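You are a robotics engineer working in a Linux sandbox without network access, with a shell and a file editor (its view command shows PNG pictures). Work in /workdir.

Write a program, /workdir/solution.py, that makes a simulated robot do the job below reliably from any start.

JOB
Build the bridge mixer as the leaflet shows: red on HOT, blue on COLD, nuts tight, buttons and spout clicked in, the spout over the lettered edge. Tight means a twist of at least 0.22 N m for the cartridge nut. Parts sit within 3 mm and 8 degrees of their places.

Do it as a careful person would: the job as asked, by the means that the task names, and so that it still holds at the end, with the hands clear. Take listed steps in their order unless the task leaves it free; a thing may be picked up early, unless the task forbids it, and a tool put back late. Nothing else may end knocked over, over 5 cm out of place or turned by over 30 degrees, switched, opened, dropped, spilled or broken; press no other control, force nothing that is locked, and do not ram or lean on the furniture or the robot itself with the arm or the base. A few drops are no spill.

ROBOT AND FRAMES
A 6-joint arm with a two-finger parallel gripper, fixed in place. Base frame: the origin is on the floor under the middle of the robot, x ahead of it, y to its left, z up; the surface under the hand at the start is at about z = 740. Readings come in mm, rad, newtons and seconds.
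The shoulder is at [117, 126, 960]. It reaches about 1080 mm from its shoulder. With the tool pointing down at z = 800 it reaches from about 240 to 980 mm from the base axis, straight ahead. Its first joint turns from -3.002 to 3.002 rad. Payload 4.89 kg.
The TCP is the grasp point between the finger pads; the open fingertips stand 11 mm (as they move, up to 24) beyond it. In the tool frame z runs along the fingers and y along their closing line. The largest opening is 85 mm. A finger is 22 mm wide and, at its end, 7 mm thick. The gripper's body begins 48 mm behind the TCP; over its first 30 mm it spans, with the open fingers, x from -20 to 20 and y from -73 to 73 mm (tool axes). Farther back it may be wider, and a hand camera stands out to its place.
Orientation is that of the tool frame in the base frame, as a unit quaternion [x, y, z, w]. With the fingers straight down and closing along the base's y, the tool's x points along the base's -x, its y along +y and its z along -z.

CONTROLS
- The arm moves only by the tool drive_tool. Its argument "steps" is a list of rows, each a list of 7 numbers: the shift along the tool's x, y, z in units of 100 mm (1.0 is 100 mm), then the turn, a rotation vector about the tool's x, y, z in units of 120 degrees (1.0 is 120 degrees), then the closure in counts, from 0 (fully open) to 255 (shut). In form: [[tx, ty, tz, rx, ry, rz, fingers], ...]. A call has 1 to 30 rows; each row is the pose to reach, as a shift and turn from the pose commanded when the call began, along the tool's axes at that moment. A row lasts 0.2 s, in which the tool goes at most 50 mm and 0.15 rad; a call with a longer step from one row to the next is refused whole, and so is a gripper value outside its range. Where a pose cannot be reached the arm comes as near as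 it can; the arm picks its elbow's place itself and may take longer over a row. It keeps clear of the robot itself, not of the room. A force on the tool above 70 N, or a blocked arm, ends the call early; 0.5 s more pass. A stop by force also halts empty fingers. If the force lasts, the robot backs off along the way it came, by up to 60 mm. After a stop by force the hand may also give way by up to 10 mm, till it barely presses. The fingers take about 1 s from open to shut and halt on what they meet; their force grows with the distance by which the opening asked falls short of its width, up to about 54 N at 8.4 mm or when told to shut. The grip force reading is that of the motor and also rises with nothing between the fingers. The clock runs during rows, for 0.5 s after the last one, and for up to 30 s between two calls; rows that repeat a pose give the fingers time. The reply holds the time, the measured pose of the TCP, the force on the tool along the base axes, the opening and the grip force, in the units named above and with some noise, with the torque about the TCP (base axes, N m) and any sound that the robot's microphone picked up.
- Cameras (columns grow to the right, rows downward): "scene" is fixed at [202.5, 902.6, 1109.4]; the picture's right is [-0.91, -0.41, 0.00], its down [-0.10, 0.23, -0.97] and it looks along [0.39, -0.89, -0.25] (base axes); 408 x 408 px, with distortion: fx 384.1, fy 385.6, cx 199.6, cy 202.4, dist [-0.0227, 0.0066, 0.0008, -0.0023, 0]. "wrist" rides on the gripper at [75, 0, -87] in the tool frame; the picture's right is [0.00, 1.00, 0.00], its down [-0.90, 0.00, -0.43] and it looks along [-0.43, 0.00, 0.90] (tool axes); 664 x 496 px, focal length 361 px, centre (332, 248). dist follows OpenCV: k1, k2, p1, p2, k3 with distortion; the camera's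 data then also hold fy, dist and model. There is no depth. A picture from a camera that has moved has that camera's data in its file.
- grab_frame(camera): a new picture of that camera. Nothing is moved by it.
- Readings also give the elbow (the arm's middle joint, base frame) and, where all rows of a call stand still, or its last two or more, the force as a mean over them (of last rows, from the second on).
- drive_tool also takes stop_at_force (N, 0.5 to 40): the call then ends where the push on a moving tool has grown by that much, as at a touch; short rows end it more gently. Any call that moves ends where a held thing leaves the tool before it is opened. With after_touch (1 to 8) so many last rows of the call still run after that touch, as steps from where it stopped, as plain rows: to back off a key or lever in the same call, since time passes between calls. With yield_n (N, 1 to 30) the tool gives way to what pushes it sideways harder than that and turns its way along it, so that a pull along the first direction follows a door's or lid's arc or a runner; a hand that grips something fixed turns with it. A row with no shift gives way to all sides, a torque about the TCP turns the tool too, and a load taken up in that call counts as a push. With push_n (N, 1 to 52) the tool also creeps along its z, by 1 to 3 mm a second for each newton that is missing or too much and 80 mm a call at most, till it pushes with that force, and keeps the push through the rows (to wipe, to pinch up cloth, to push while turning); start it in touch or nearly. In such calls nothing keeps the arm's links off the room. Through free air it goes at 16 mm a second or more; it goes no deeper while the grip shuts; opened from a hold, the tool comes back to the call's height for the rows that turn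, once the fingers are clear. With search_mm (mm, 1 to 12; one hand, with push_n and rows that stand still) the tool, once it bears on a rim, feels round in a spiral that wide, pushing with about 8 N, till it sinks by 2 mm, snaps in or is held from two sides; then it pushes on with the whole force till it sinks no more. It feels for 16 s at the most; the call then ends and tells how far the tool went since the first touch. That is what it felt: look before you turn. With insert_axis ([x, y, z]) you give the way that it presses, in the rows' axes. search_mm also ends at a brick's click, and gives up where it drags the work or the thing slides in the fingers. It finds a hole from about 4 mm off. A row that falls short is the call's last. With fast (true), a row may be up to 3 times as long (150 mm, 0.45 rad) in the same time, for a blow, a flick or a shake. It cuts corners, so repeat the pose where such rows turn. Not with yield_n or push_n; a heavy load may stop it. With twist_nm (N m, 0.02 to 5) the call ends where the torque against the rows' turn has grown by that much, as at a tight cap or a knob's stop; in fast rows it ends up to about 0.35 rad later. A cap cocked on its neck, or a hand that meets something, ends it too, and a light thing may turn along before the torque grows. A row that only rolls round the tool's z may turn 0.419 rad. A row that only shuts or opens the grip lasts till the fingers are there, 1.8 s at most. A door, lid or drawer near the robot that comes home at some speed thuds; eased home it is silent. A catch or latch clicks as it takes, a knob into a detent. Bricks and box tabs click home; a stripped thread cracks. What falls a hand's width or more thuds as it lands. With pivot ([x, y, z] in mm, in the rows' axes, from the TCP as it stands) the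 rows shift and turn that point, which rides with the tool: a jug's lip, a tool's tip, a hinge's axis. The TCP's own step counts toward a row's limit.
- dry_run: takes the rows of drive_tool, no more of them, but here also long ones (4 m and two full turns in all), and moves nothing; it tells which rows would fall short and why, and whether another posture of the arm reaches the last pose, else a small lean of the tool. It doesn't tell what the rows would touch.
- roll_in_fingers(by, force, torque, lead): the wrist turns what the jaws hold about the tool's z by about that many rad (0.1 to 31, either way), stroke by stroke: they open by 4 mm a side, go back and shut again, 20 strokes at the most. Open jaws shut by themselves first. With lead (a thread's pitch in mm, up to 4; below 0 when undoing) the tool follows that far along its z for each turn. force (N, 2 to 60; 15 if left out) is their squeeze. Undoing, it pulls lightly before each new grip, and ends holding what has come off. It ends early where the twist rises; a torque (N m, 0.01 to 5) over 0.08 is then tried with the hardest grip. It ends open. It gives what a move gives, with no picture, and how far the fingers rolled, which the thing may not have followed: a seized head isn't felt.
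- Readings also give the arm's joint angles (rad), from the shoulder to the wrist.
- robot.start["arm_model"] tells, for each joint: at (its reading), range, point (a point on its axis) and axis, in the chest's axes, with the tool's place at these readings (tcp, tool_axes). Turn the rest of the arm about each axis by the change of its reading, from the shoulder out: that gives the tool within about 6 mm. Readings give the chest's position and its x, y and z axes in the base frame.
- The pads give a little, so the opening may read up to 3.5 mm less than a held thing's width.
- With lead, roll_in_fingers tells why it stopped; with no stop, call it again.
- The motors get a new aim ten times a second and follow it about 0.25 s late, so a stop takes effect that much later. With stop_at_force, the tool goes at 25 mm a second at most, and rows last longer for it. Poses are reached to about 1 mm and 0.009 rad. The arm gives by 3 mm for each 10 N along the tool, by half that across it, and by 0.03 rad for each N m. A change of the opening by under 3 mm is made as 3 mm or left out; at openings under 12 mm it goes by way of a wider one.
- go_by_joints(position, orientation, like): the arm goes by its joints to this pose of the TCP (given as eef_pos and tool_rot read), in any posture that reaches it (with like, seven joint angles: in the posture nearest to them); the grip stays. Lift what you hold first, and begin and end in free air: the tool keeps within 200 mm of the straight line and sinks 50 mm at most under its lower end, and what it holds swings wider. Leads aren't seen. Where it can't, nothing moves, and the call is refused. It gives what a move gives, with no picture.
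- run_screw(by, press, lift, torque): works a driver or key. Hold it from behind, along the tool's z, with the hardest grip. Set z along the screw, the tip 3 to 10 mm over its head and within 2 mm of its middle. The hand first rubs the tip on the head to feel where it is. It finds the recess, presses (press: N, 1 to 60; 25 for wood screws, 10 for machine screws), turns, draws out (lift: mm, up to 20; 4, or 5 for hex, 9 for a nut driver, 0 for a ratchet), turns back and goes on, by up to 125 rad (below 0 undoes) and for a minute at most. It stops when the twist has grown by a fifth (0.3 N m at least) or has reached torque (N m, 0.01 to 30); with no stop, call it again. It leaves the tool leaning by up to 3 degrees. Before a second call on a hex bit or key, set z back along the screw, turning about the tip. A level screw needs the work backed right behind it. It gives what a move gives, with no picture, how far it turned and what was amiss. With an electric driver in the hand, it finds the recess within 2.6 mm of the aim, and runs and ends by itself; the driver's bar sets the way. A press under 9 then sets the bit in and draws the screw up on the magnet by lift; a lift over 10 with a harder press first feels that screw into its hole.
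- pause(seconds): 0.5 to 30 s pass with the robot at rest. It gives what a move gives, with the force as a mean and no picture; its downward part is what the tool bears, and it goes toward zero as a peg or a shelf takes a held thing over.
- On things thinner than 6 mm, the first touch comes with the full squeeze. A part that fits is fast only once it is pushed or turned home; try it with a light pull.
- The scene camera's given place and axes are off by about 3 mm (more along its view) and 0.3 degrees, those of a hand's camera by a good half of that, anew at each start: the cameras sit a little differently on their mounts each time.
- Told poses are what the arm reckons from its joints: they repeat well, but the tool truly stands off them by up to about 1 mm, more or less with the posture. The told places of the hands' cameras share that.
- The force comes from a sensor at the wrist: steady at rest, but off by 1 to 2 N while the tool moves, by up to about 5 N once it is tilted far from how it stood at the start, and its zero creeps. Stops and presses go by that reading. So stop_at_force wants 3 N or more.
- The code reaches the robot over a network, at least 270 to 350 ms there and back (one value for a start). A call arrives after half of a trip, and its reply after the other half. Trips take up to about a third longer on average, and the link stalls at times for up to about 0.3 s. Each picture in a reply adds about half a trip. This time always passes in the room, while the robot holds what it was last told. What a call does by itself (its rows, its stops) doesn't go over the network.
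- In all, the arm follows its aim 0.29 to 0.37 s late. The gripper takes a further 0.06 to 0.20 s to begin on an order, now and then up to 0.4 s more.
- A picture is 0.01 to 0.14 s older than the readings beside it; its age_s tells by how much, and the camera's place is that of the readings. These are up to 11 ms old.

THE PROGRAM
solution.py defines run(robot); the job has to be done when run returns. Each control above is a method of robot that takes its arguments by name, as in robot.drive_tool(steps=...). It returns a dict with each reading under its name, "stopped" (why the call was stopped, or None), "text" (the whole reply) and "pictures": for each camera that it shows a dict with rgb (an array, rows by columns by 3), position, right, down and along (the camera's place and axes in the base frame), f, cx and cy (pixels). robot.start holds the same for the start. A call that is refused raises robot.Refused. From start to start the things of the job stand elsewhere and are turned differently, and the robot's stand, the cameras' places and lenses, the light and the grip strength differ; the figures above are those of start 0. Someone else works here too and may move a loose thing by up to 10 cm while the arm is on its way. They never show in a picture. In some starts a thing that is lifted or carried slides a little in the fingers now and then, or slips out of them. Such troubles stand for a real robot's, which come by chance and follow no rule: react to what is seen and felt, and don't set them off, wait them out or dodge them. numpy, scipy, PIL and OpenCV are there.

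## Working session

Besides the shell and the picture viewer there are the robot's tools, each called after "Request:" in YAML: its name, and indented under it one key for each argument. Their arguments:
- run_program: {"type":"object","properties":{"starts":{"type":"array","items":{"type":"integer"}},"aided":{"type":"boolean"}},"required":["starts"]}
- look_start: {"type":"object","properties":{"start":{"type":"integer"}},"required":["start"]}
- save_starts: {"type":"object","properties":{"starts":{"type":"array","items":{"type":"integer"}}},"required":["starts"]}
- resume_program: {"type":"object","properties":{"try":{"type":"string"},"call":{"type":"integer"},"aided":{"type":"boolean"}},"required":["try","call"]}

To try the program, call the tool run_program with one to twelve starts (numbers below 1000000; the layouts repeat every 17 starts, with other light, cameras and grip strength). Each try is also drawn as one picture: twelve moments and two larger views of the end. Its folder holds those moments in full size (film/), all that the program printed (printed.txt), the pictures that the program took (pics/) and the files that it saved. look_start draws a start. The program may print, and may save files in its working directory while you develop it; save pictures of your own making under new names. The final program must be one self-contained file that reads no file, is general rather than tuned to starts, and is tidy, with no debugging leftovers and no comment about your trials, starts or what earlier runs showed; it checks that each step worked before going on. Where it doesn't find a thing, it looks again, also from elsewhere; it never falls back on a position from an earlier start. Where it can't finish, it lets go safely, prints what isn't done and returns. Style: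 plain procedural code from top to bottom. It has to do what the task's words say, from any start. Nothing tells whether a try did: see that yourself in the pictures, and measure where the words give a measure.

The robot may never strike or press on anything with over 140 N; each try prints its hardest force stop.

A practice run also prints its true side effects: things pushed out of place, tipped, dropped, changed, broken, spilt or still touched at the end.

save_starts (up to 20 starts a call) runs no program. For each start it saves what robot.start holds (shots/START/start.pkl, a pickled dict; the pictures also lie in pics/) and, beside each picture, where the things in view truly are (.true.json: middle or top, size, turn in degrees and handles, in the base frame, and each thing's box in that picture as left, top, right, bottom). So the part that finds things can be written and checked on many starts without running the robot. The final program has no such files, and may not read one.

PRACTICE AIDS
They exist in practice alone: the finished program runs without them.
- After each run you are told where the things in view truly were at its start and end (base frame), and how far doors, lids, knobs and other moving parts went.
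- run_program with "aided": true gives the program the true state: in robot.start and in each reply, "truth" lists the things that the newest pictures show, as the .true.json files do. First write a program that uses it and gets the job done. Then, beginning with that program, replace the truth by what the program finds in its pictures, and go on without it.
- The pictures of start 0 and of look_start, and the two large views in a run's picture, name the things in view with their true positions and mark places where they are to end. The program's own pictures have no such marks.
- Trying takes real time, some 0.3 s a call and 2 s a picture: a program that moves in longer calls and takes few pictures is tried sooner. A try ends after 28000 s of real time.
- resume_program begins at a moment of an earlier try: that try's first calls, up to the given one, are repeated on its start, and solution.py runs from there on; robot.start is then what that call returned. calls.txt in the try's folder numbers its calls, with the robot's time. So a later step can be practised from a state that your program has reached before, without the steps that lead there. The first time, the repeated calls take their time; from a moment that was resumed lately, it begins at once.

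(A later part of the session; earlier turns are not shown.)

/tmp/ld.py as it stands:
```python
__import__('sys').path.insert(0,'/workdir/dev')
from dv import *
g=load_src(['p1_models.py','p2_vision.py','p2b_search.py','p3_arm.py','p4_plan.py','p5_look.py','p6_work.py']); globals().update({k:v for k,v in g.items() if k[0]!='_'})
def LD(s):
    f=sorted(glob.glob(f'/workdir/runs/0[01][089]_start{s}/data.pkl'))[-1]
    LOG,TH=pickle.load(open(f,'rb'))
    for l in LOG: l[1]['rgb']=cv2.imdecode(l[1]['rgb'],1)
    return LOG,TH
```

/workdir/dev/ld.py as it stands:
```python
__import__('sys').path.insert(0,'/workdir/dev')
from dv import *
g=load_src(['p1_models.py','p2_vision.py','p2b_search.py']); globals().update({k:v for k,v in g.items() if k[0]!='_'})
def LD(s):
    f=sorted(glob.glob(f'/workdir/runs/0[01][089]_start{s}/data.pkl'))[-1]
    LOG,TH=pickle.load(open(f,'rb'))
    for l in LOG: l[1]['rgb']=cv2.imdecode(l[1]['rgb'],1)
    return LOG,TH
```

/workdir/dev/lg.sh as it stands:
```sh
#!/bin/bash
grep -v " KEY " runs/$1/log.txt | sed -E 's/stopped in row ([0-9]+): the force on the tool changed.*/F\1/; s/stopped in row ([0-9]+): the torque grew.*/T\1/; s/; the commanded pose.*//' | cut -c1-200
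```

Request:
run_program:
  starts: [0,3,4,6,9,14]
  aided: true

```text
start 0: the program ran to its end; ended at 937 s after 390 calls; force stops 0; side effects: none; picture: runs/012_start0/film.png
truly, at the start (base frame, mm): red cartridge middle [442.0, -368.0, 753.0], turned -77.0 degrees; tap shroud middle [569.0, 367.0, 757.0], turned 4.0 degrees; cross handle middle [627.0, 250.0, 761.0], turned 105.0 degrees; blue cartridge middle [696.0, 7.0, 787.0], turned -145.0 degrees; tap shroud middle [738.0, -139.0, 769.0], turned 14.0 degrees; cross handle middle [631.0, -322.0, 761.0], turned 50.0 degrees; flow limiter middle [807.0, -318.0, 760.0], turned 23.0 degrees; spout ring middle [783.0, 235.0, 760.0], turned -14.0 degrees; lift rod middle [785.0, -215.0, 793.0], turned -90.0 degrees; cartridge nut middle [474.0, 194.0, 748.0], turned 165.0 degrees; red button middle [735.0, -45.0, 758.0], turned 96.0 degrees; cartridge nut middle [462.0, -165.0, 748.0], turned -135.0 degrees; blue button middle [788.0, 186.0, 758.0], turned 124.0 degrees; swan-neck spout middle [786.0, 366.0, 757.0], turned 63.0 degrees; mixer base middle [610.0, -15.0, 789.0], turned -90.0 degrees; mixer board middle [660.0, -15.0, 758.0], turned -90.0 degrees
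truly, at the end (base frame, mm): tap shroud middle [609.0, -93.0, 827.0], turned -26.0 degrees; cross handle middle [610.0, 63.0, 855.0], turned 89.0 degrees; tap shroud middle [609.0, 63.0, 827.0], turned 42.0 degrees; cross handle middle [610.0, -94.0, 855.0], turned 90.0 degrees; spout ring middle [609.0, -15.0, 818.0], turned -22.0 degrees; lift rod middle [644.0, -15.0, 815.0], turned -105.0 degrees; red button middle [610.0, 63.0, 871.0], turned 99.0 degrees; blue button middle [610.0, -93.0, 871.0], turned 81.0 degrees; swan-neck spout middle [573.0, -15.0, 870.0], turned -90.0 degrees; mixer base middle [610.0, -15.0, 789.0], turned -90.0 degrees; mixer board middle [660.0, -15.0, 758.0], turned -90.0 degrees; mixer leaflet middle [939.0, -41.0, 873.0], turned -88.0 degrees
shroud: it has been moved
The mixer is built.

start 3: the program ran to its end; ended at 800 s after 345 calls; force stops 0; side effects: none; picture: runs/012_start3/film.png
truly, at the start (base frame, mm): red cartridge middle [633.0, -262.0, 775.0], turned 55.0 degrees; tap shroud middle [715.0, 472.0, 757.0], turned -93.0 degrees; cross handle middle [780.0, 331.0, 761.0], turned -69.0 degrees; blue cartridge middle [953.0, 69.0, 787.0], turned -118.0 degrees; tap shroud middle [932.0, -66.0, 769.0], turned -86.0 degrees; cross handle middle [965.0, -192.0, 761.0], turned -128.0 degrees; flow limiter middle [888.0, -231.0, 760.0], turned 31.0 degrees; spout ring middle [889.0, 344.0, 760.0], turned -65.0 degrees; lift rod middle [935.0, -115.0, 793.0], turned -90.0 degrees; cartridge nut middle [664.0, 313.0, 760.0], turned -178.0 degrees; red button middle [849.0, 214.0, 758.0], turned -170.0 degrees; cartridge nut middle [721.0, -150.0, 760.0], turned -73.0 degrees; blue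 button middle [885.0, 52.0, 758.0], turned -152.0 degrees; swan-neck spout middle [803.0, 442.0, 761.0], turned 96.0 degrees
truly, at the end (base frame, mm): tap shroud middle [760.0, 8.0, 827.0], turned 147.0 degrees; cross handle middle [760.0, 163.0, 855.0], turned -90.0 degrees; tap shroud middle [760.0, 164.0, 827.0], turned -51.0 degrees; cross handle middle [760.0, 8.0, 855.0], turned 179.0 degrees; spout ring middle [760.0, 86.0, 818.0], turned -34.0 degrees; lift rod middle [794.0, 85.0, 815.0], turned -95.0 degrees; red button middle [760.0, 163.0, 871.0], turned -168.0 degrees; blue button middle [760.0, 7.0, 871.0], turned -164.0 degrees; swan-neck spout middle [724.0, 85.0, 870.0], turned -90.0 degrees; mixer base middle [760.0, 85.0, 789.0], turned -90.0 degrees; mixer board middle [810.0, 85.0, 758.0], turned -90.0 degrees; mixer leaflet middle [1095.0, 82.0, 873.0], turned -90.0 degrees
The mixer is built.

start 4: the program ran to its end; ended at 1766 s after 750 calls; force stops 0; side effects: none; picture: runs/012_start4/film.png
truly, at the start (base frame, mm): red cartridge middle [627.0, -178.0, 787.0], turned -100.0 degrees; tap shroud middle [581.0, 252.0, 769.0], turned -80.0 degrees; cross handle middle [684.0, 357.0, 749.0], turned 3.0 degrees; blue cartridge middle [781.0, -19.0, 787.0], turned 129.0 degrees; tap shroud middle [758.0, -221.0, 769.0], turned -167.0 degrees; cross handle middle [800.0, -369.0, 752.0], turned 36.0 degrees; flow limiter middle [708.0, -281.0, 760.0], turned -166.0 degrees; spout ring middle [747.0, 334.0, 756.0], turned 73.0 degrees; lift rod middle [835.0, -215.0, 793.0], turned -90.0 degrees; cartridge nut middle [537.0, 150.0, 755.0], turned 89.0 degrees; red button middle [838.0, 105.0, 758.0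], turned 0.0 degrees; cartridge nut middle [512.0, -221.0, 748.0], turned -67.0 degrees; blue button middle [751.0, 148.0, 758.0], turned -105.0 degrees; swan-neck spout middle [829.0, 348.0, 760.0], turned 100.0 degrees
truly, at the end (base frame, mm): tap shroud middle [661.0, 64.0, 827.0], turned -75.0 degrees; cross handle middle [660.0, 63.0, 855.0], turned 5.0 degrees; tap shroud middle [659.0, -93.0, 827.0], turned -150.0 degrees; cross handle middle [660.0, -94.0, 855.0], turned 0.0 degrees; spout ring middle [660.0, -14.0, 818.0], turned 120.0 degrees; lift rod middle [695.0, -15.0, 816.0], turned 163.0 degrees; red button middle [660.0, 63.0, 871.0], turned 4.0 degrees; blue button middle [660.0, -94.0, 871.0], turned -134.0 degrees; swan-neck spout middle [651.0, -19.0, 815.0], turned 172.0 degrees
nut: it has been moved
spout: it does not sit in its place
spout: it is not to be seen
spout: it is not to be seen
spout: it is not to be seen
spout: it is not to be seen
spout: it is not to be seen
spout: it is not to be seen
spout: it is not to be seen
spout: it is not to be seen
Not done: spout

start 6: the program ran to its end; ended at 913 s after 378 calls; force stops 0; side effects: none; picture: runs/012_start6/film.png
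truly, at the start (base frame, mm): red cartridge middle [619.0, -270.0, 787.0], turned 23.0 degrees; tap shroud middle [544.0, 387.0, 763.0], turned -16.0 degrees; cross handle middle [685.0, 347.0, 761.0], turned 24.0 degrees; blue cartridge middle [748.0, 54.0, 787.0], turned 159.0 degrees; tap shroud middle [773.0, -153.0, 769.0], turned -16.0 degrees; cross handle middle [698.0, -281.0, 761.0], turned 174.0 degrees; spout ring middle [780.0, 263.0, 760.0], turned 171.0 degrees; lift rod middle [835.0, -165.0, 793.0], turned -90.0 degrees; cartridge nut middle [530.0, 253.0, 757.0], turned -95.0 degrees; red button middle [798.0, 1.0, 758.0], turned 77.0 degrees; cartridge nut middle [590.0, -220.0, 760.0], turned -81.0 degrees; blue button middle [822.0, 175.0, 758.0], turned -16.0 degrees; swan-neck spout middle [865.0, 356.0, 758.0], turned 25.0 degrees; mixer base middle [660.0, 35.0, 789.0], turned -90.0 degrees
truly, at the end (base frame, mm): tap shroud middle [660.0, -43.0, 827.0], turned 124.0 degrees; cross handle middle [659.0, 113.0, 855.0], turned 0.0 degrees; tap shroud middle [659.0, 113.0, 827.0], turned 15.0 degrees; cross handle middle [660.0, -43.0, 855.0], turned 90.0 degrees; spout ring middle [660.0, 36.0, 818.0], turned 112.0 degrees; lift rod middle [693.0, 35.0, 815.0], turned -111.0 degrees; red button middle [659.0, 113.0, 871.0], turned 78.0 degrees; blue button middle [660.0, -43.0, 871.0], turned -31.0 degrees; swan-neck spout middle [623.0, 35.0, 870.0], turned -89.0 degrees; mixer base middle [660.0, 35.0, 789.0], turned -90.0 degrees; mixer board middle [710.0, 35.0, 758.0], turned -90.0 degrees; mixer leaflet middle [991.0, 0.0, 873.0], turned -88.0 degrees
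The mixer is built.

start 9: the program ran to its end; ended at 1928 s after 837 calls; force stops 0; side effects: none; picture: runs/012_start9/film.png
truly, at the start (base frame, mm): red cartridge middle [670.0, -296.0, 787.0], turned 151.0 degrees; tap shroud middle [693.0, 364.0, 769.0], turned 84.0 degrees; cross handle middle [771.0, 365.0, 761.0], turned -74.0 degrees; blue cartridge middle [885.0, -16.0, 787.0], turned -127.0 degrees; tap shroud middle [932.0, 126.0, 769.0], turned 62.0 degrees; cross handle middle [785.0, -255.0, 761.0], turned -60.0 degrees; flow limiter middle [908.0, -241.0, 760.0], turned -176.0 degrees; spout ring middle [848.0, 406.0, 748.0], turned 111.0 degrees; lift rod middle [935.0, -165.0, 793.0], turned -90.0 degrees; cartridge nut middle [617.0, 184.0, 748.0], turned -101.0 degrees; red button middle [920.0, 39.0, 758.0], turned 100.0 degrees; cartridge nut middle [636.0, -157.0, 755.0], turned 168.0 degrees; blue button middle [826.0, 247.0, 758.0], turned 35.0 degrees; swan-neck spout middle [1014.0, 311.0, 759.0], turned 134.0 degrees; mixer base middle [760.0, 35.0, 789.0], turned -90.0 degrees
truly, at the end (base frame, mm): tap shroud middle [759.0, -43.0, 827.0], turned 68.0 degrees; cross handle middle [760.0, 114.0, 855.0], turned -90.0 degrees; tap shroud middle [760.0, 112.0, 827.0], turned 64.0 degrees; cross handle middle [760.0, -43.0, 855.0], turned -90.0 degrees; spout ring middle [759.0, 35.0, 818.0], turned 144.0 degrees; lift rod middle [834.0, -5.0, 757.0], turned 173.0 degrees; red button middle [760.0, 113.0, 871.0], turned 109.0 degrees; blue button middle [760.0, -43.0, 871.0], turned 29.0 degrees; swan-neck spout middle [1015.0, 311.0, 759.0], turned 134.0 degrees; mixer base middle [760.0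, 35.0, 789.0], turned -90.0 degrees; mixer board middle [810.0, 35.0, 758.0], turned -90.0 degrees
limiter: stopped in row 8: the held thing left the tool; the commanded pose is now the measured one
limiter: stopped in row 8: the held thing left the tool; the commanded pose is now the measured one
lift rod: it does not sit in its place
lift rod: it is not to be seen
lift rod: it is not to be seen
lift rod: it is not to be seen
lift rod: it is not to be seen
lift rod: it is not to be seen
lift rod: it is not to be seen
lift rod: it is not to be seen
lift rod: it is not to be seen
Not done: lift rod, spout

start 14: the program ran to its end; ended at 923 s after 409 calls; force stops 0; side effects: none; picture: runs/012_start14/film.png
truly, at the start (base frame, mm): red cartridge middle [518.0, -102.0, 775.0], turned 162.0 degrees; tap shroud middle [600.0, 415.0, 757.0], turned -11.0 degrees; cross handle middle [706.0, 322.0, 761.0], turned 179.0 degrees; blue cartridge middle [842.0, 186.0, 787.0], turned 23.0 degrees; tap shroud middle [777.0, 99.0, 769.0], turned 158.0 degrees; cross handle middle [879.0, -284.0, 757.0], turned 167.0 degrees; flow limiter middle [896.0, -194.0, 748.0], turned 98.0 degrees; spout ring middle [830.0, 387.0, 755.0], turned 51.0 degrees; lift rod middle [835.0, -165.0, 793.0], turned -90.0 degrees; cartridge nut middle [539.0, 220.0, 755.0], turned -105.0 degrees; red button middle [808.0, -105.0, 758.0], turned 20.0 degrees; cartridge nut middle [513.0, -261.0, 748.0], turned 59.0 degrees; blue button middle [767.0, 203.0, 758.0], turned -143.0 degrees; swan-neck spout middle [731.0, 410.0, 759.0], turned 90.0 degrees; mixer base middle [660.0, 35.0, 789.0], turned -90.0 degrees; mixer board middle [710.0, 35.0, 758.0],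 turned -90.0 degrees
truly, at the end (base frame, mm): tap shroud middle [660.0, -43.0, 827.0], turned -73.0 degrees; cross handle middle [660.0, 114.0, 855.0], turned 90.0 degrees; tap shroud middle [660.0, 113.0, 827.0], turned 154.0 degrees; cross handle middle [660.0, -43.0, 855.0], turned 180.0 degrees; flow limiter middle [461.0, -225.0, 748.0], turned 129.0 degrees; spout ring middle [830.0, 387.0, 755.0], turned 51.0 degrees; lift rod middle [835.0, -165.0, 793.0], turned -90.0 degrees; red button middle [660.0, 113.0, 871.0], turned 22.0 degrees; blue button middle [660.0, -43.0, 871.0], turned -142.0 degrees; swan-neck spout middle [731.0, 410.0, 759.0], turned 90.0 degrees; mixer base middle [660.0, 35.0, 789.0], turned -90.0 degrees
Not done: limiter, ring, lift rod, spout
```

```bash
cd /workdir; for s in 4; do dev/lg.sh 012_start$s | awk '/done lift rod/{f=1} f' | head -60; done
```

```text
 786 p97 ===== done lift rod
 794 p99 inspect spout 0.58 0.58 0.58 moved (-0.3 -0.1 0.4) ERR(1.0 1.6 -0.5) tilt 89/89
 794 p99 grasp direct w17 p52 l36 o16 (829.0 349.6 759.5)
 806 p100 near spout 0.60 0.55 moved (-0.1 -0.2 0.3) ERR(0.9 1.3 -0.2) tilt 89/89
 809 p100 in (0.1 -0.3 0.2) None
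 811 p100 width 18.90 17.70
 821 p101 hold w18.9 q0.07 ERR(0.9 1.2 -4.9) tilt 0/5 firm (0.0 -0.0 0.0)(-0.0 -0.1 0.0) q0.08 slid (5.6 -0.0 2.8)(0.0 20.7 -0.3) q0.21 SLID
 821 p101 base shift (-0.0 -0.4 0.0) 0.44
 824 p102 hold w18.9 q0.12 ERR(1.6 6.0 -5.3) tilt 0/23 firm (-0.0 -0.0 0.0)(0.0 0.1 -0.2) q0.13 slid (-1.0 -0.0 2.0)(0.0 0.3 0.3) q0.17 
 824 p102 base shift (0.1 -0.1 -0.0) 0.61
 827 p102 above (0.2 -0.0 -0.3)
 831 p102 lowered 3.77 (-1.1 -0.7) (-0.7 1.1 1.2) F1
 834 p102 pressed (659.1 -28.5 898.2) (-1.8 2.2 23.2) False
 836 p102 pressed (659.1 -28.5 886.8) (-6.2 4.0 39.3) False
 841 p103 sits spout 0.06 (0.2 0.9 2.1) 0.16 1.29 moved (0.8 1.2 9.4) ERR(-27.3 4.5 55.4) tilt 0/107
 850 p105 sits spout 0.16 (0.4 1.2 -1.9) 0.69 0.28 moved (0.8 1.2 5.2) ERR(-27.3 4.5 51.3) tilt 0/107
 850 p105 TROUBLE it does not sit in its place
 936 p129 stock missing ['spout'] real 2050
 936 p129 TROUBLE it is not to be seen
1049 p153 stock missing ['spout'] real 2211
1049 p153 TROUBLE it is not to be seen
1163 p177 stock missing ['spout'] real 2367
1163 p177 TROUBLE it is not to be seen
1276 p201 stock missing ['spout'] real 2532
1276 p201 TROUBLE it is not to be seen
1389 p225 stock missing ['spout'] real 2690
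1389 p225 TROUBLE it is not to be seen
1503 p249 stock missing ['spout'] real 2844
1503 p249 TROUBLE it is not to be seen
1617 p273 stock missing ['spout'] real 3006
1617 p273 TROUBLE it is not to be seen
1731 p297 stock missing ['spout'] real 3178
1731 p297 TROUBLE it is not to be seen
1765 p297 end real 3200
```

View /workdir/runs/012_start4/film.png

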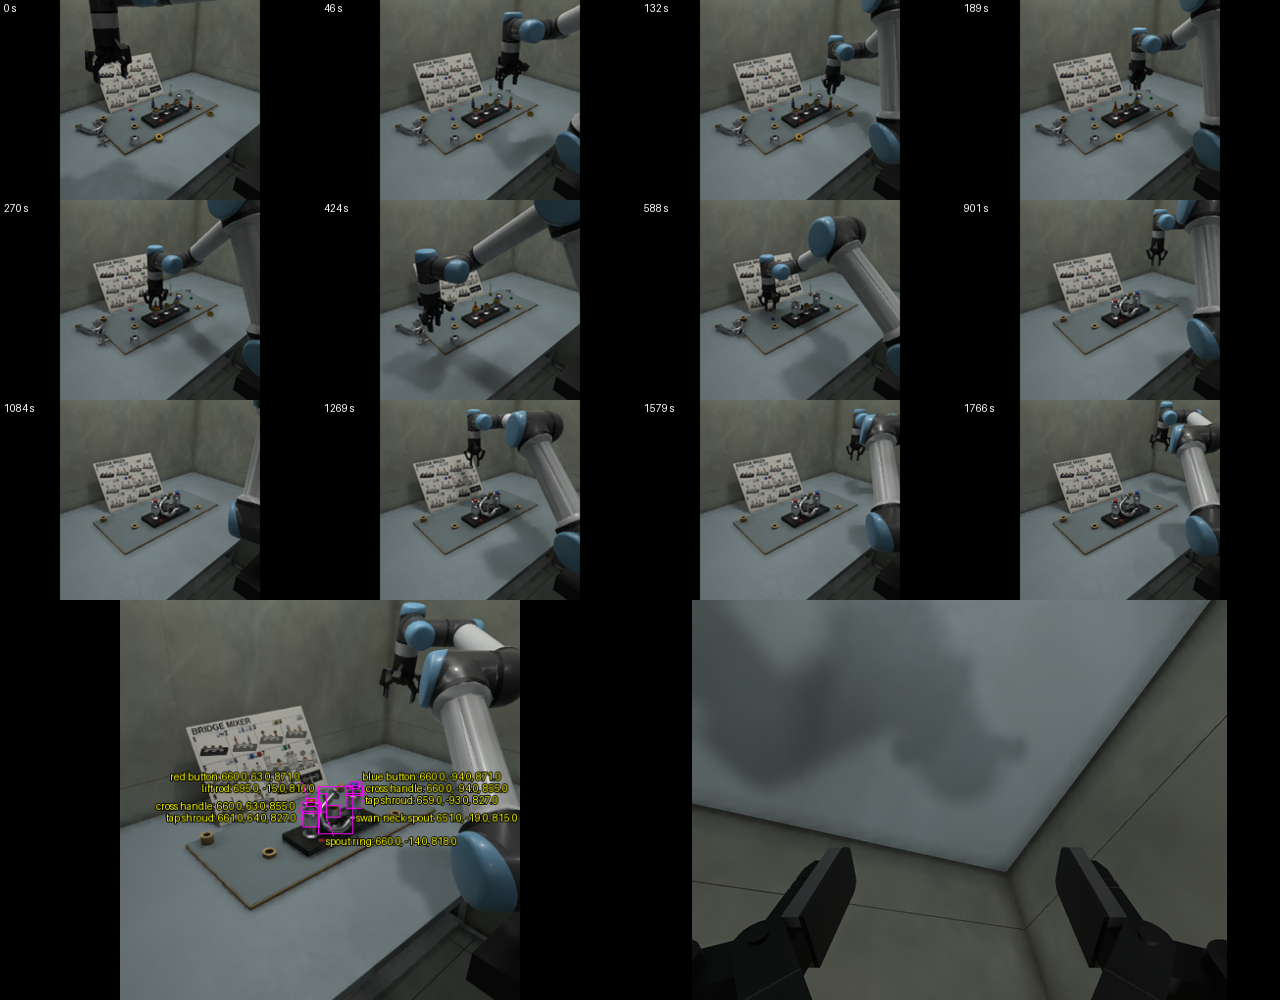

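```bash
cd /workdir; cat dev/rp.py; cat dev/p2_vision.py
```

```text
exec(open('/tmp/ld.py').read())
scene.shapes=build_shapes(); HOLD=holders()
def V(run,k,restore=True):
    d=pickle.load(open(f'/workdir/runs/{run}/v{k:03d}.pkl','rb')); p=dict(d['meta'],rgb=cv2.imdecode(d['jpg'],1))
    if restore:
        scene.base=d['base']; arm.shoulder=np.array([60,0,960.]); arm.tool=arm.aim=d['tool']; arm.width=d['width']; arm.mount_error=d['mount']
        for key,items in d['state'].items():
            out=[]; h=0
            for n,w,ih in items:
                it=thing(n,w,HOLD[h][0] if n=='holder' else None); h+=n=='holder'; it.in_hand=ih; out.append(it)
            setattr(scene,key,out)
    v=make_view(p,d['tool'],d['width'],d['mount']); v.truth=d['truth']; v.tool=d['tool']; return v
def crop(v,point,half=60,scale=4,items=()):
    return overlay(g,v,list(items),project(v,np.array(point,float))[0],half,scale)
# ---------------------------------------------------------------- pictures

def finger_reach(width):
    """How far the fingertips stand beyond the TCP at this opening."""
    return np.sqrt(57.5 ** 2 - (width / 2 - 5.5) ** 2) - 33


def hand_boxes(width):
    """The hand as boxes (low corner, high corner) in the tool frame, fingertips first."""
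    gap, tip = width / 2, finger_reach(width)
    finger = [((-11, gap, tip - 38), (11, gap + 7.5, tip)),
              ((-8, gap, tip - 22), (8, gap + 14, tip - 3)),
              ((-14, gap + 3, tip - 48), (14, gap + 24, tip - 22)),
              ((-20, min(gap + 3, 12), -50), (20, gap + 28, tip - 38)),
              ((-20, gap + 3, -78), (20, max(gap + 34, 64), tip - 44))]
    mirrored = [((a[0], -b[1], a[2]), (b[0], -a[1], b[2])) for a, b in finger]
    body = [((-20, -45, -78), (20, 45, -48)), ((-40, -45, -150), (40, 45, -78))]
    return np.array([box for pair in zip(finger, mirrored) for box in pair] + body, float)


def project(view, points):
    """Pixels and depths of points in the base frame."""
    local = (points - view.camera[:3, 3]) @ view.camera[:3, :3]
    depth = np.maximum(local[..., 2], 1.0)
    return view.centre + view.focal * local[..., :2] / depth[..., None], depth


def on_plane(view, pixels, height):
    """Where the rays through these pixels meet a level plane."""
    pixels = np.atleast_2d(pixels)
    rays = np.c_[(pixels - view.centre) / view.focal, np.ones(len(pixels))] @ view.camera[:3, :3].T
    return view.camera[:3, 3] + rays * ((height - view.camera[2, 3]) / np.minimum(rays[:, 2:], -1e-6))


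def lookup(image, pixels):
    """Nearest samples of an image; pixels outside it give its border."""
    pixels = np.rint(pixels).astype(int)
    return image[pixels[..., 1].clip(0, image.shape[0] - 1), pixels[..., 0].clip(0, image.shape[1] - 1)]


def colour_classes(rgb):
    """Label each pixel as brass, red, blue, green or plain, after taking out the colour cast."""
    smooth = cv2.GaussianBlur(rgb.astype(np.float32), (0, 0), 0.8) + 4
    lit = smooth[smooth.sum(2) > np.percentile(smooth.sum(2), 40)]
    cast = np.clip(np.median(lit / lit.mean(1, keepdims=True), 0), 0.8, 1.2)
    red, green, blue = np.moveaxis(np.log(smooth / cast), 2, 0)
    classes = np.zeros(red.shape, np.uint8)
    classes[(green - blue > 0.33) & (red - green > 0.08)] = BRASS
    classes[(red - green > 0.45) & (red - green > 1.6 * (green - blue))] = RED
    classes[(blue - green > 0.24) & (blue - red > 0.4)] = BLUE
    classes[(green - red > 0.2) & (green - blue > 0.25)] = GREEN
    return classes


def told_camera(picture):
    axes = np.array([picture[key] for key in ("right", "down", "along")], float).T
    return pose(picture["position"], Rotation.from_matrix(axes).as_matrix())


def make_view(picture, tool, width, mount_error):
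    """A picture with its camera, its edge field, its colours and the part that the hand leaves free."""
    rgb, focal = picture["rgb"], picture["f"]
    centre = np.array([picture["cx"], picture["cy"]]) - 0.5
    if picture.get("dist") is not None:
        lens = np.array([[focal, 0, centre[0]], [0, picture.get("fy", focal), centre[1]], [0, 0, 1]])
        ideal = np.array([[focal, 0, centre[0]], [0, focal, centre[1]], [0, 0, 1]])
        rgb = cv2.undistort(rgb, lens, np.array(picture["dist"], float), None, ideal)
    view = SimpleNamespace(rgb=rgb, focal=focal, centre=centre, camera=told_camera(picture) @ mount_error,
                           colours=colour_classes(rgb))
    view.tone = cv2.GaussianBlur(np.log(rgb.astype(np.float32) + 25), (0, 0), 0.8)
    dx, dy = (cv2.Sobel(view.tone, cv2.CV_32F, a, 1 - a, scale=1 / 8) for a in (1, 0))
    energy = (dx * dx + dy * dy).mean(2)
    view.faint = max(2.5 * np.sqrt(np.median(energy)), 0.012)
    free = np.zeros(rgb.shape[:2], np.uint8)
    free[3:-3, 3:-3] = 1
    for low, high in hand_boxes(width):
        corners = project(view, apply(tool, grid(*zip(low, high))))[0]
        cv2.fillConvexPoly(free, cv2.convexHull(np.rint(corners.clip(-3000, 3000)).astype(np.int32)), 0)
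    view.free = cv2.erode(free, np.ones((5, 5), np.uint8)) > 0
    scale = view.free / (energy + view.faint ** 2)
    view.field = np.dstack([(dx * dx - dy * dy).mean(2) * scale, (2 * dx * dy).mean(2) * scale]).astype(np.float32)
    return view


# ---------------------------------------------------------------- fitting a shape to pictures

def filled(model, points):
    """Which of these points, in a model's own frame, lie inside it."""
    cells = np.clip(((points - model.low) / model.cell + 0.5).astype(int), 0, np.array(model.solid.shape) - 1)
    return model.solid[cells[..., 0], cells[..., 1], cells[..., 2]]


def unhidden(model, points, outward, eye):
    """Which points of a model the model itself does not hide from the eye."""
    steps = np.geomspace(0.6, 2 * model.radius, 22)[:, None, None]
    return ~filled(model, points + 1.1 * model.cell * outward + steps * unit(eye - points)).any(0)


def in_sight(model, where, view, points):
    """Which base-frame points of a model show in a view, past the hand and the other known things."""
    eye, centre = view.camera[:3, 3], apply(where, model.middle)
    shown = lookup(view.free, project(view, points)[0])
    rays = points + np.arange(2, 130, 2.5)[:, None, None] * unit(eye - points)
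    for item in known_things():
        offset = middle(item) - centre
        nearest = unit(eye - centre) * np.clip(offset @ unit(eye - centre), 0, 130)
        itself = item.model is model and np.linalg.norm(offset) < 20
        if item.name != "leaflet" and not itself and np.linalg.norm(offset - nearest) < item.model.radius + model.radius:
            shown &= ~filled(item.model, apply(np.linalg.inv(item.where), rays)).any(0)
    return shown


def outline(model, where, view):
    """Visible edge and silhouette points of a model: base-frame points, pixels and picture normals."""
    eye = apply(np.linalg.inv(where), view.camera[:3, 3])
    centres, axes, (radius, radial, axial) = model.hoops[:, :3], model.hoops[:, 3:6], model.hoops[:, 6:].T
    height = ((eye - centres) * axes).sum(1)
    toward = eye - centres - height[:, None] * axes
    cosine = (radial * radius - axial * height) / np.maximum(radial * np.linalg.norm(toward, axis=1), 1e-9)
    toward, found = unit(toward), [model.edges]
    for side in (-1, 1):
        out = toward * cosine[:, None] + side * np.cross(axes, toward) * np.sqrt(1 - np.minimum(cosine ** 2, 1))[:, None]
        points, normals = centres + radius[:, None] * out, radial[:, None] * out + axial[:, None] * axes
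        found.append(np.c_[points, unit(np.cross(normals, eye - points)), normals][abs(cosine) < 1])
    edges = np.vstack(found)
    edges = edges[unhidden(model, edges[:, :3], edges[:, 6:], eye)]
    points = apply(where, edges[:, :3])
    pixels, depth = project(view, points)
    along = project(view, points + edges[:, 3:6] @ where[:3, :3].T)[0] - pixels
    keep = np.flatnonzero(np.linalg.norm(along, axis=1) * depth > 0.3 * view.focal)
    keep = keep[np.sort(np.unique(pixels[keep] // 2 @ (1, 10000), return_index=True)[1])]
    return points[keep], pixels[keep], unit(along[keep])[:, ::-1] * [1, -1]


def painted(model, where, view):
    """The colours that a view shows on the visible skin of a model, and those that it should show."""
    eye = apply(np.linalg.inv(where), view.camera[:3, 3])
    skin = model.skin[(unit(eye - model.skin[:, :3]) * model.skin[:, 3:6]).sum(1) > 0.35]
    skin = skin[unhidden(model, skin[:, :3], skin[:, 3:6], eye)]
    points = apply(where, skin[:, :3])
    keep = in_sight(model, where, view, points)
    return lookup(view.colours, project(view, points[keep])[0]), skin[keep, 6].astype(int)


def edge_offsets(view, pixels, normals, reach):
    """For each outline point: the distance along its normal to the picture's edge, and that edge's weight."""
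    steps = np.arange(-reach - 1.5, reach + 1.6, 0.5)
    spots = (pixels[:, None] + normals[:, None] * steps[:, None]).astype(np.float32)
    tone = cv2.remap(view.tone, spots, None, cv2.INTER_LINEAR, borderMode=cv2.BORDER_REPLICATE)
    slope = np.sqrt(((tone[:, 2:] - tone[:, :-2]) ** 2).mean(2))
    left, middle, right, steps = slope[:, :-2], slope[:, 1:-1], slope[:, 2:], steps[2:-2]
    facing = (lookup(view.field, spots[:, 2:-2]) * doubled(normals)[:, None]).sum(2).clip(0)
    merit = ((middle >= left) & (middle > right)) * facing * np.sqrt(middle) * np.exp(-(steps / reach) ** 2)
    rows, best = np.arange(len(pixels)), merit.argmax(1)
    left, middle, right = left[rows, best], middle[rows, best], right[rows, best]
    offsets = steps[best] + (0.25 * (right - left) / np.maximum(2 * middle - left - right, 1e-9)).clip(-0.5, 0.5)
    return offsets, facing[rows, best] * (merit[rows, best] > 0)


def doubled(normals):
    """Edge directions in the form in which the edge field holds them: at twice their angle."""
    return np.c_[normals[:, 0] ** 2 - normals[:, 1] ** 2, 2 * normals[:, 0] * normals[:, 1]]


def edge_equations(model, where, view, reach):
    """Outline points, pixel shift per mm of their motion, the shifts wanted, and their weights."""
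    points, pixels, normals = outline(model, where, view)
    keep = in_sight(model, where, view, points)
    if keep.sum() < 4:
        return np.zeros((0, 3)), np.zeros((0, 3)), np.zeros(0), np.zeros(0)
    points, pixels, normals = points[keep], pixels[keep], normals[keep]
    offsets, weights = edge_offsets(view, pixels, normals, reach)
    slope = np.c_[view.focal * normals, -((pixels - view.centre) * normals).sum(1)] / project(view, points)[1][:, None]
    return points, slope @ view.camera[:3, :3].T, offsets, weights


def solve(rows, offsets, weights, prior, pull, reach):
    """A robust least-squares step, drawn toward pull with the stiffness matrix prior."""
    step = np.zeros(rows.shape[1])
    for width in (reach, reach / 2, reach / 4):
        trust = weights / (1 + ((offsets - rows @ step) / width) ** 2) ** 2
        step = np.linalg.solve((rows.T * trust) @ rows + prior, (rows.T * trust) @ offsets + prior @ pull)
    return step


def nudged(where, step, pivot):
    rotation = turn(step[3:], 1)
    return pose(pivot + step[:3] + rotation @ (where[:3, 3] - pivot), rotation @ where[:3, :3])


def refine(model, where, views, reaches=(5, 4, 3, 2, 2), slack=(8, 8, 8, 0.3, 0.3, 0.3), axes=np.eye(3)):
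    """Pull a pose onto the pictures' edges; slack is how far it may shift and turn along the axes."""
    frame = np.kron(np.eye(2), axes)
    prior = frame @ np.diag(np.array(slack, float) ** -2) @ frame.T
    gone = np.zeros(6)
    for reach in reaches:
        pivot = apply(where, model.middle)
        points, slopes, offsets, weights = map(np.concatenate, zip(*(edge_equations(model, where, v, reach) for v in views)))
        step = solve(np.c_[slopes, np.cross(points - pivot, slopes)], offsets, weights, prior, -gone, reach)
        where, gone = nudged(where, step, pivot), gone + step
    return where


def match(model, where, views):
    """How well a pose explains the pictures: the share of its outline found, and of its colours.

    Edges that are found in one direction only, as along a board's rim, count for less.
    """
    found, lopsided, count, colours = 0, 0, 5, [np.zeros(0)]
    for view in views:
        points, pixels, normals = outline(model, where, view)
        keep = in_sight(model, where, view, points)
        if keep.sum() >= 4:
            offsets, weights = edge_offsets(view, pixels[keep], normals[keep], 2)
            hits = weights * np.exp(-offsets ** 2 / 1.5)
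            found, count = found + hits.sum(), count + len(hits)
            lopsided += np.linalg.norm((hits - hits.mean()) @ doubled(normals[keep]))
            colours.append(np.equal(*painted(model, where, view)))
    colours = np.concatenate(colours)
    return (found - lopsided) / count, colours.sum() / max(len(colours), 1)
```

```bash
cd /workdir; cat dev/p1_models.py
```

```text
"""Assemble the bridge mixer with a wrist camera, edge models of the parts and force-guarded moves."""
from itertools import product
from types import SimpleNamespace

import cv2
import numpy as np
from scipy import ndimage
from scipy.spatial import cKDTree
from scipy.spatial.transform import Rotation

X, Y, Z = np.eye(3)
PLAIN, BRASS, RED, BLUE, GREEN = range(5)
LEVEL = (1e-4, 1e-4)


# ---------------------------------------------------------------- geometry (mm, rad)

def unit(v):
    return v / np.maximum(np.linalg.norm(v, axis=-1, keepdims=True), 1e-12)


def turn(axis, angle):
    return Rotation.from_rotvec(np.asarray(axis, float) * angle).as_matrix()


def rotvec(rotation):
    return Rotation.from_matrix(rotation).as_rotvec()


def swing(a, b):
    """The shortest rotation that takes direction a to direction b."""
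    cross = np.cross(a, b)
    if np.linalg.norm(cross) < 1e-9:
        return np.eye(3) if a @ b > 0 else turn(X, np.pi)
    return turn(unit(cross), np.arctan2(np.linalg.norm(cross), a @ b))


def pose(position=(0, 0, 0), rotation=np.eye(3)):
    matrix = np.eye(4)
    matrix[:3, :3], matrix[:3, 3] = rotation, position
    return matrix


def apply(matrix, points):
    return np.asarray(points, float) @ matrix[:3, :3].T + matrix[:3, 3]


def shifted(matrix, shift):
    return pose(matrix[:3, 3] + shift, matrix[:3, :3])


def tilt(matrix):
    """Angle between a part's axis and the vertical."""
    return np.arccos(np.clip(matrix[2, 2], -1, 1))


def apart(a, b):
    """Distance and angle between two poses."""
    return np.linalg.norm(a[:3, 3] - b[:3, 3]), np.linalg.norm(rotvec(a[:3, :3].T @ b[:3, :3]))


def grid(*axes):
    return np.stack(np.meshgrid(*axes, indexing="ij"), -1).reshape(-1, len(axes))


def span(low, high, step):
    """Evenly spread values, about a step apart and half a step inside the ends."""
    count = max(1, round(abs(high - low) / step))
    return low + (high - low) * (np.arange(count) + 0.5) / count


# ---------------------------------------------------------------- shapes
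# A piece lists its sharp edges (point, tangent, outward), its hoops (centre, axis, radius and the
# surface's radial and axial normal), its skin (point, normal, colour) and a test for inner points.

EDGE_STEP, SKIN_STEP = 2.0, 3.0


def circle(radius, height, outward=(0, 1), centre=(0, 0)):
    return [[centre[0] + radius * np.cos(a), centre[1] + radius * np.sin(a), height, -np.sin(a), np.cos(a), 0,
             outward[0] * np.cos(a), outward[0] * np.sin(a), outward[1]]
            for a in span(0, 2 * np.pi, EDGE_STEP / radius)]


def line(start, end, outward):
    start, end = np.array(start, float), np.array(end, float)
    return [[*(start + (end - start) * s), *unit(end - start), *unit(np.array(outward, float))]
            for s in span(0, 1, EDGE_STEP / np.linalg.norm(end - start))]


def marks(edges):
    """A piece that is only lines on another's surface."""
    return dict(edges=edges, hoops=[], skin=[], inside=lambda p: np.zeros(len(p), bool), frame=pose())


def lathe(profile, colour=PLAIN, frame=pose(), sharp=True):
    """A turned piece; the (radius, height) profile runs out along the bottom and back along the top."""
    corners = np.array(profile, float)
    ends = np.roll(corners, -1, 0)
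    normals = unit(ends - corners)[:, ::-1] * [1, -1]
    edges, hoops, skin = [], [], []
    for start, end, normal, before in zip(corners, ends, normals, np.roll(normals, 1, 0)):
        if sharp and start[0] > 0 and normal @ before < 0.6:
            edges += circle(*start, unit(normal + before))
        if start[0] + end[0] == 0:
            continue
        length = np.linalg.norm(end - start)
        if normal[0] > 0.2:
            hoops += [[0, 0, z, *Z, r, *normal] for r, z in start + np.outer(span(0, 1, EDGE_STEP / length), end - start)]
        for r, z in start + np.outer(span(0, 1, SKIN_STEP / length), end - start):
            skin += [[*e[:3], *e[6:], colour] for e in circle(r, z, normal)[::2]]
    section = np.zeros((8 * int(corners[:, 1].max()) + 24, 8 * int(corners[:, 0].max()) + 16), np.uint8)
    cv2.fillPoly(section, [np.round(corners * 8 + [0, 8]).astype(np.int32)], 1)

    def inside(p):
        rows = np.clip(np.round(p[:, 2] * 8 + 8).astype(int), 0, section.shape[0] - 1)
        columns = np.clip(np.round(np.hypot(p[:, 0], p[:, 1]) * 8).astype(int), 0, section.shape[1] - 1)
        return section[rows, columns] > 0
    return dict(edges=edges, hoops=hoops, skin=skin, inside=inside, frame=frame)


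def rod(radius, low, high, colour=PLAIN, frame=pose(), sharp=True):
    return lathe([(0, low), (radius, low), (radius, high), (0, high)], colour, frame, sharp)


def tube(bore, radius, low, high, colour=PLAIN, frame=pose()):
    return lathe([(bore, low), (radius, low), (radius, high), (bore, high)], colour, frame)


def block(half, centre, colour=PLAIN):
    half = np.array(half, float)
    edges, skin = [], []
    for k in range(3):
        along, u, v = np.roll(np.eye(3), -k, 0)
        for a, b in grid((-1, 1), (-1, 1)):
            outward = a * u + b * v
            edges += line((outward - along) * half, (outward + along) * half, outward)
        for side, a, b in grid((-1, 1), *(span(-h, h, 2 * SKIN_STEP) for h in (u @ half, v @ half))):
            skin.append([*(side * along * half + a * u + b * v), *(side * along), colour])
    return dict(edges=edges, hoops=[], skin=skin, inside=lambda p: (abs(p) < half).all(1), frame=pose(centre))


def shape(*pieces, cell=0.7):
    """Join pieces into one model, with a voxel grid that tells what hides what."""
    def gather(key, width, directions):
        parts = []
        for piece in pieces:
            rows = np.array(piece[key], float).reshape(-1, width)
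            rows[:, :3] = apply(piece["frame"], rows[:, :3])
            for k in directions:
                rows[:, k:k + 3] = rows[:, k:k + 3] @ piece["frame"][:3, :3].T
            parts.append(rows)
        return np.vstack(parts)

    def inside(points):
        return np.any([p["inside"](apply(np.linalg.inv(p["frame"]), points)) for p in pieces], 0)
    edges, hoops, skin = gather("edges", 9, (3, 6)), gather("hoops", 9, (3,)), gather("skin", 7, (3,))
    skin = skin[~inside(skin[:, :3] + 0.4 * skin[:, 3:6])]
    edges = edges[~inside(edges[:, :3] + 0.4 * edges[:, 6:])]
    low, high = skin[:, :3].min(0) - 3 * cell, skin[:, :3].max(0) + 3 * cell
    axes = [np.arange(a, b, cell) for a, b in zip(low, high)]
    solid = np.array([inside(grid([x], *axes[1:])).reshape(len(axes[1]), -1) for x in axes[0]])
    hull = np.vstack([edges[::2, :3], skin[::max(1, len(skin) // 250), :3]])
    mark = skin[skin[:, 6] == skin[:, 6].max(), :3].mean(0)
    return SimpleNamespace(edges=edges, hoops=hoops, skin=skin, hull=hull, mark=mark, solid=solid, low=low, cell=cell,
                           middle=(low + high) / 2, radius=np.linalg.norm(skin[:, :3] - (low + high) / 2, axis=1).max())


def cartridge(colour):
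    return shape(rod(9.2, 0, 26, colour), rod(12.6, 26, 27.4, BRASS), rod(7.3, 27.4, 45.5, colour),
                 block((3.8, 3.8, 9), (0, 0, 54.6), BRASS), rod(2.4, 63.6, 70, BRASS))


def button(colour):
    return shape(lathe([(0, 7), (2.7, 7), (2.7, 0), (10.5, 0), (10.5, 10.6), (6, 12.3), (0, 13)], colour))


def handle():
    profile = [(0, 10), (3.8, 10), (4.1, 20), (6, 24), (5, 26.5), (2.8, 29), (0, 29)]
    arms = [lathe(profile, frame=pose((0, 0, 9), swing(Z, way)), sharp=False) for way in (X, Y, -X, -Y)]
    square = [line(4.2 * (a + b) + z * Z, 4.2 * (a - b) + z * Z, (z - 9) * Z)
              for a, b in ((X, Y), (Y, X), (-X, Y), (-Y, X)) for z in (0, 18)]
    return shape(rod(11, 0, 18), marks(sum(square, [])), *arms)


BEND, BEND_HEIGHT, PIPE, COLLAR = 40.0, 83.2, 8.85, 23.5


def on_bend(angle):
    """The frame of the spout's pipe at this angle round its bend."""
    return pose((-BEND, 0, BEND_HEIGHT), turn(Y, -angle)) @ pose(BEND * X)


def spout():
    bend = [rod(PIPE, 0, 4.6, sharp=False, frame=on_bend(a) @ pose(-2.3 * Z)) for a in span(0, np.pi, np.pi / 32)]
    mouth = pose((-2 * BEND, 0, 0))
    return shape(rod(8.8, 0, COLLAR, BRASS), marks(circle(8.8, 6.6, (1, 0)) + circle(8.8, 13.6, (1, 0))),
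                 rod(18, COLLAR, COLLAR + 3), rod(PIPE, COLLAR + 3, BEND_HEIGHT, sharp=False), *bend,
                 rod(PIPE, 76.5, BEND_HEIGHT, frame=mouth, sharp=False), rod(10.4, 64, 76.5, frame=mouth), cell=1.0)


SPACING, PLATE, SHOULDER, NECK, GUIDE_X, GUIDE_TOP, DOT_X = 78.0, 21.7, 57.7, 74.0, 32.4, 56.3, -39.8


def mixer_base():
    plate = block((*PLATE_HALF, PLATE / 2), (0, 0, PLATE / 2))
    plate["edges"] = [edge for edge in plate["edges"] if edge[8] > 0]
    pieces = [plate, tube(3.9, 6.8, PLATE, GUIDE_TOP, frame=pose((GUIDE_X, 0, 0))),
              rod(7.2, 0, 2 * SPACING, frame=pose((0, -SPACING, 41.4), swing(Z, Y)), sharp=False)]
    column = [(22.6, PLATE), (22.6, PLATE + 1), (17.3, PLATE + 3), (15.3, PLATE + 6), (15.3, SHOULDER - 7),
              (21, SHOULDER - 2), (21, SHOULDER)]
    for y, bore in ((SPACING, 11.3), (0, 10.4), (-SPACING, 11.3)):
        pieces += [lathe([(bore, PLATE), *column, (bore, SHOULDER)], frame=pose(y * Y)),
                   tube(bore, 13, SHOULDER, NECK, BRASS, pose(y * Y))]
    dots = circle(8, PLATE, centre=(DOT_X, SPACING)) + circle(8, PLATE, centre=(DOT_X, -SPACING))
    return shape(*pieces, marks(dots), cell=1.5)


TABLE, BOARD_X, BOARD_HALF, PLATE_HALF = -12.0, 50.0, (160.0, 340.0), (54.5, 134.3)
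ROD_HOLDER, SPOUT_HOLDER = (175, -200, 0), (178, 290, 0)


def holders():
    return [(shape(tube(bore, radius, 0, height, BRASS)), pose(place))
            for bore, radius, height, place in ((10.1, 17.8, 11.4, (-60, -200, 0)), (10.1, 17.8, 11.4, (20, 200, 0)),
                                                (4.2, 10.8, 24.5, ROD_HOLDER), (9.1, 16.9, 24, SPOUT_HOLDER))]


def leaflet():
    lean = pose(rotation=turn(Y, np.radians(27.8)))
    sheet, foot = block((2, 210, 157), (2, 0, 157)), block((96, 210, 2), (100, 0, 2))
    corners = apply(lean, [(0, -210, 280), (0, -210, 0), (0, 210, 0), (0, 210, 280)])
    rim = [line(start, end, -lean[:3, 0])[::3] for start, end in zip(corners, corners[1:])]
    sheet.update(edges=[], frame=lean @ sheet["frame"])
    foot.update(edges=[])
    return shape(sheet, foot, marks(sum(rim, [])), cell=4.0)


def build_shapes():
    return {
        "red cartridge": cartridge(RED),
        "blue cartridge": cartridge(BLUE),
        "nut": shape(lathe([(14, 0), (17, 0), (17, 16.2), (8, 16.2), (8, 13.5), (14, 13.5)], BRASS)),
        "shroud": shape(lathe([(18.5, 0), (21, 0), (21, 22), (19.9, 26.5), (14.8, 31), (10, 34), (8.1, 34), (8.1, 26),
                               (18.5, 24)])),
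        "handle": handle(),
        "red button": button(RED),
        "blue button": button(BLUE),
        "limiter": shape(tube(2.9, 9, 0, 16.6, GREEN), marks(circle(9, 6.7, (1, 0)) + circle(9, 9.8, (1, 0)))),
        "ring": shape(tube(14.7, 17.8, 0, 16)),
        "lift rod": shape(rod(3, 0, 65.5), lathe([(0, 65), (4.9, 65), (6.9, 67), (6.9, 81), (4.9, 83), (0, 83)]),
                          marks(circle(6.9, 67, (1, 0)) + circle(6.9, 81, (1, 0)) + circle(4.9, 83))),
        "spout": spout(),
        "base": mixer_base(),
        "leaflet": leaflet(),
    }
```

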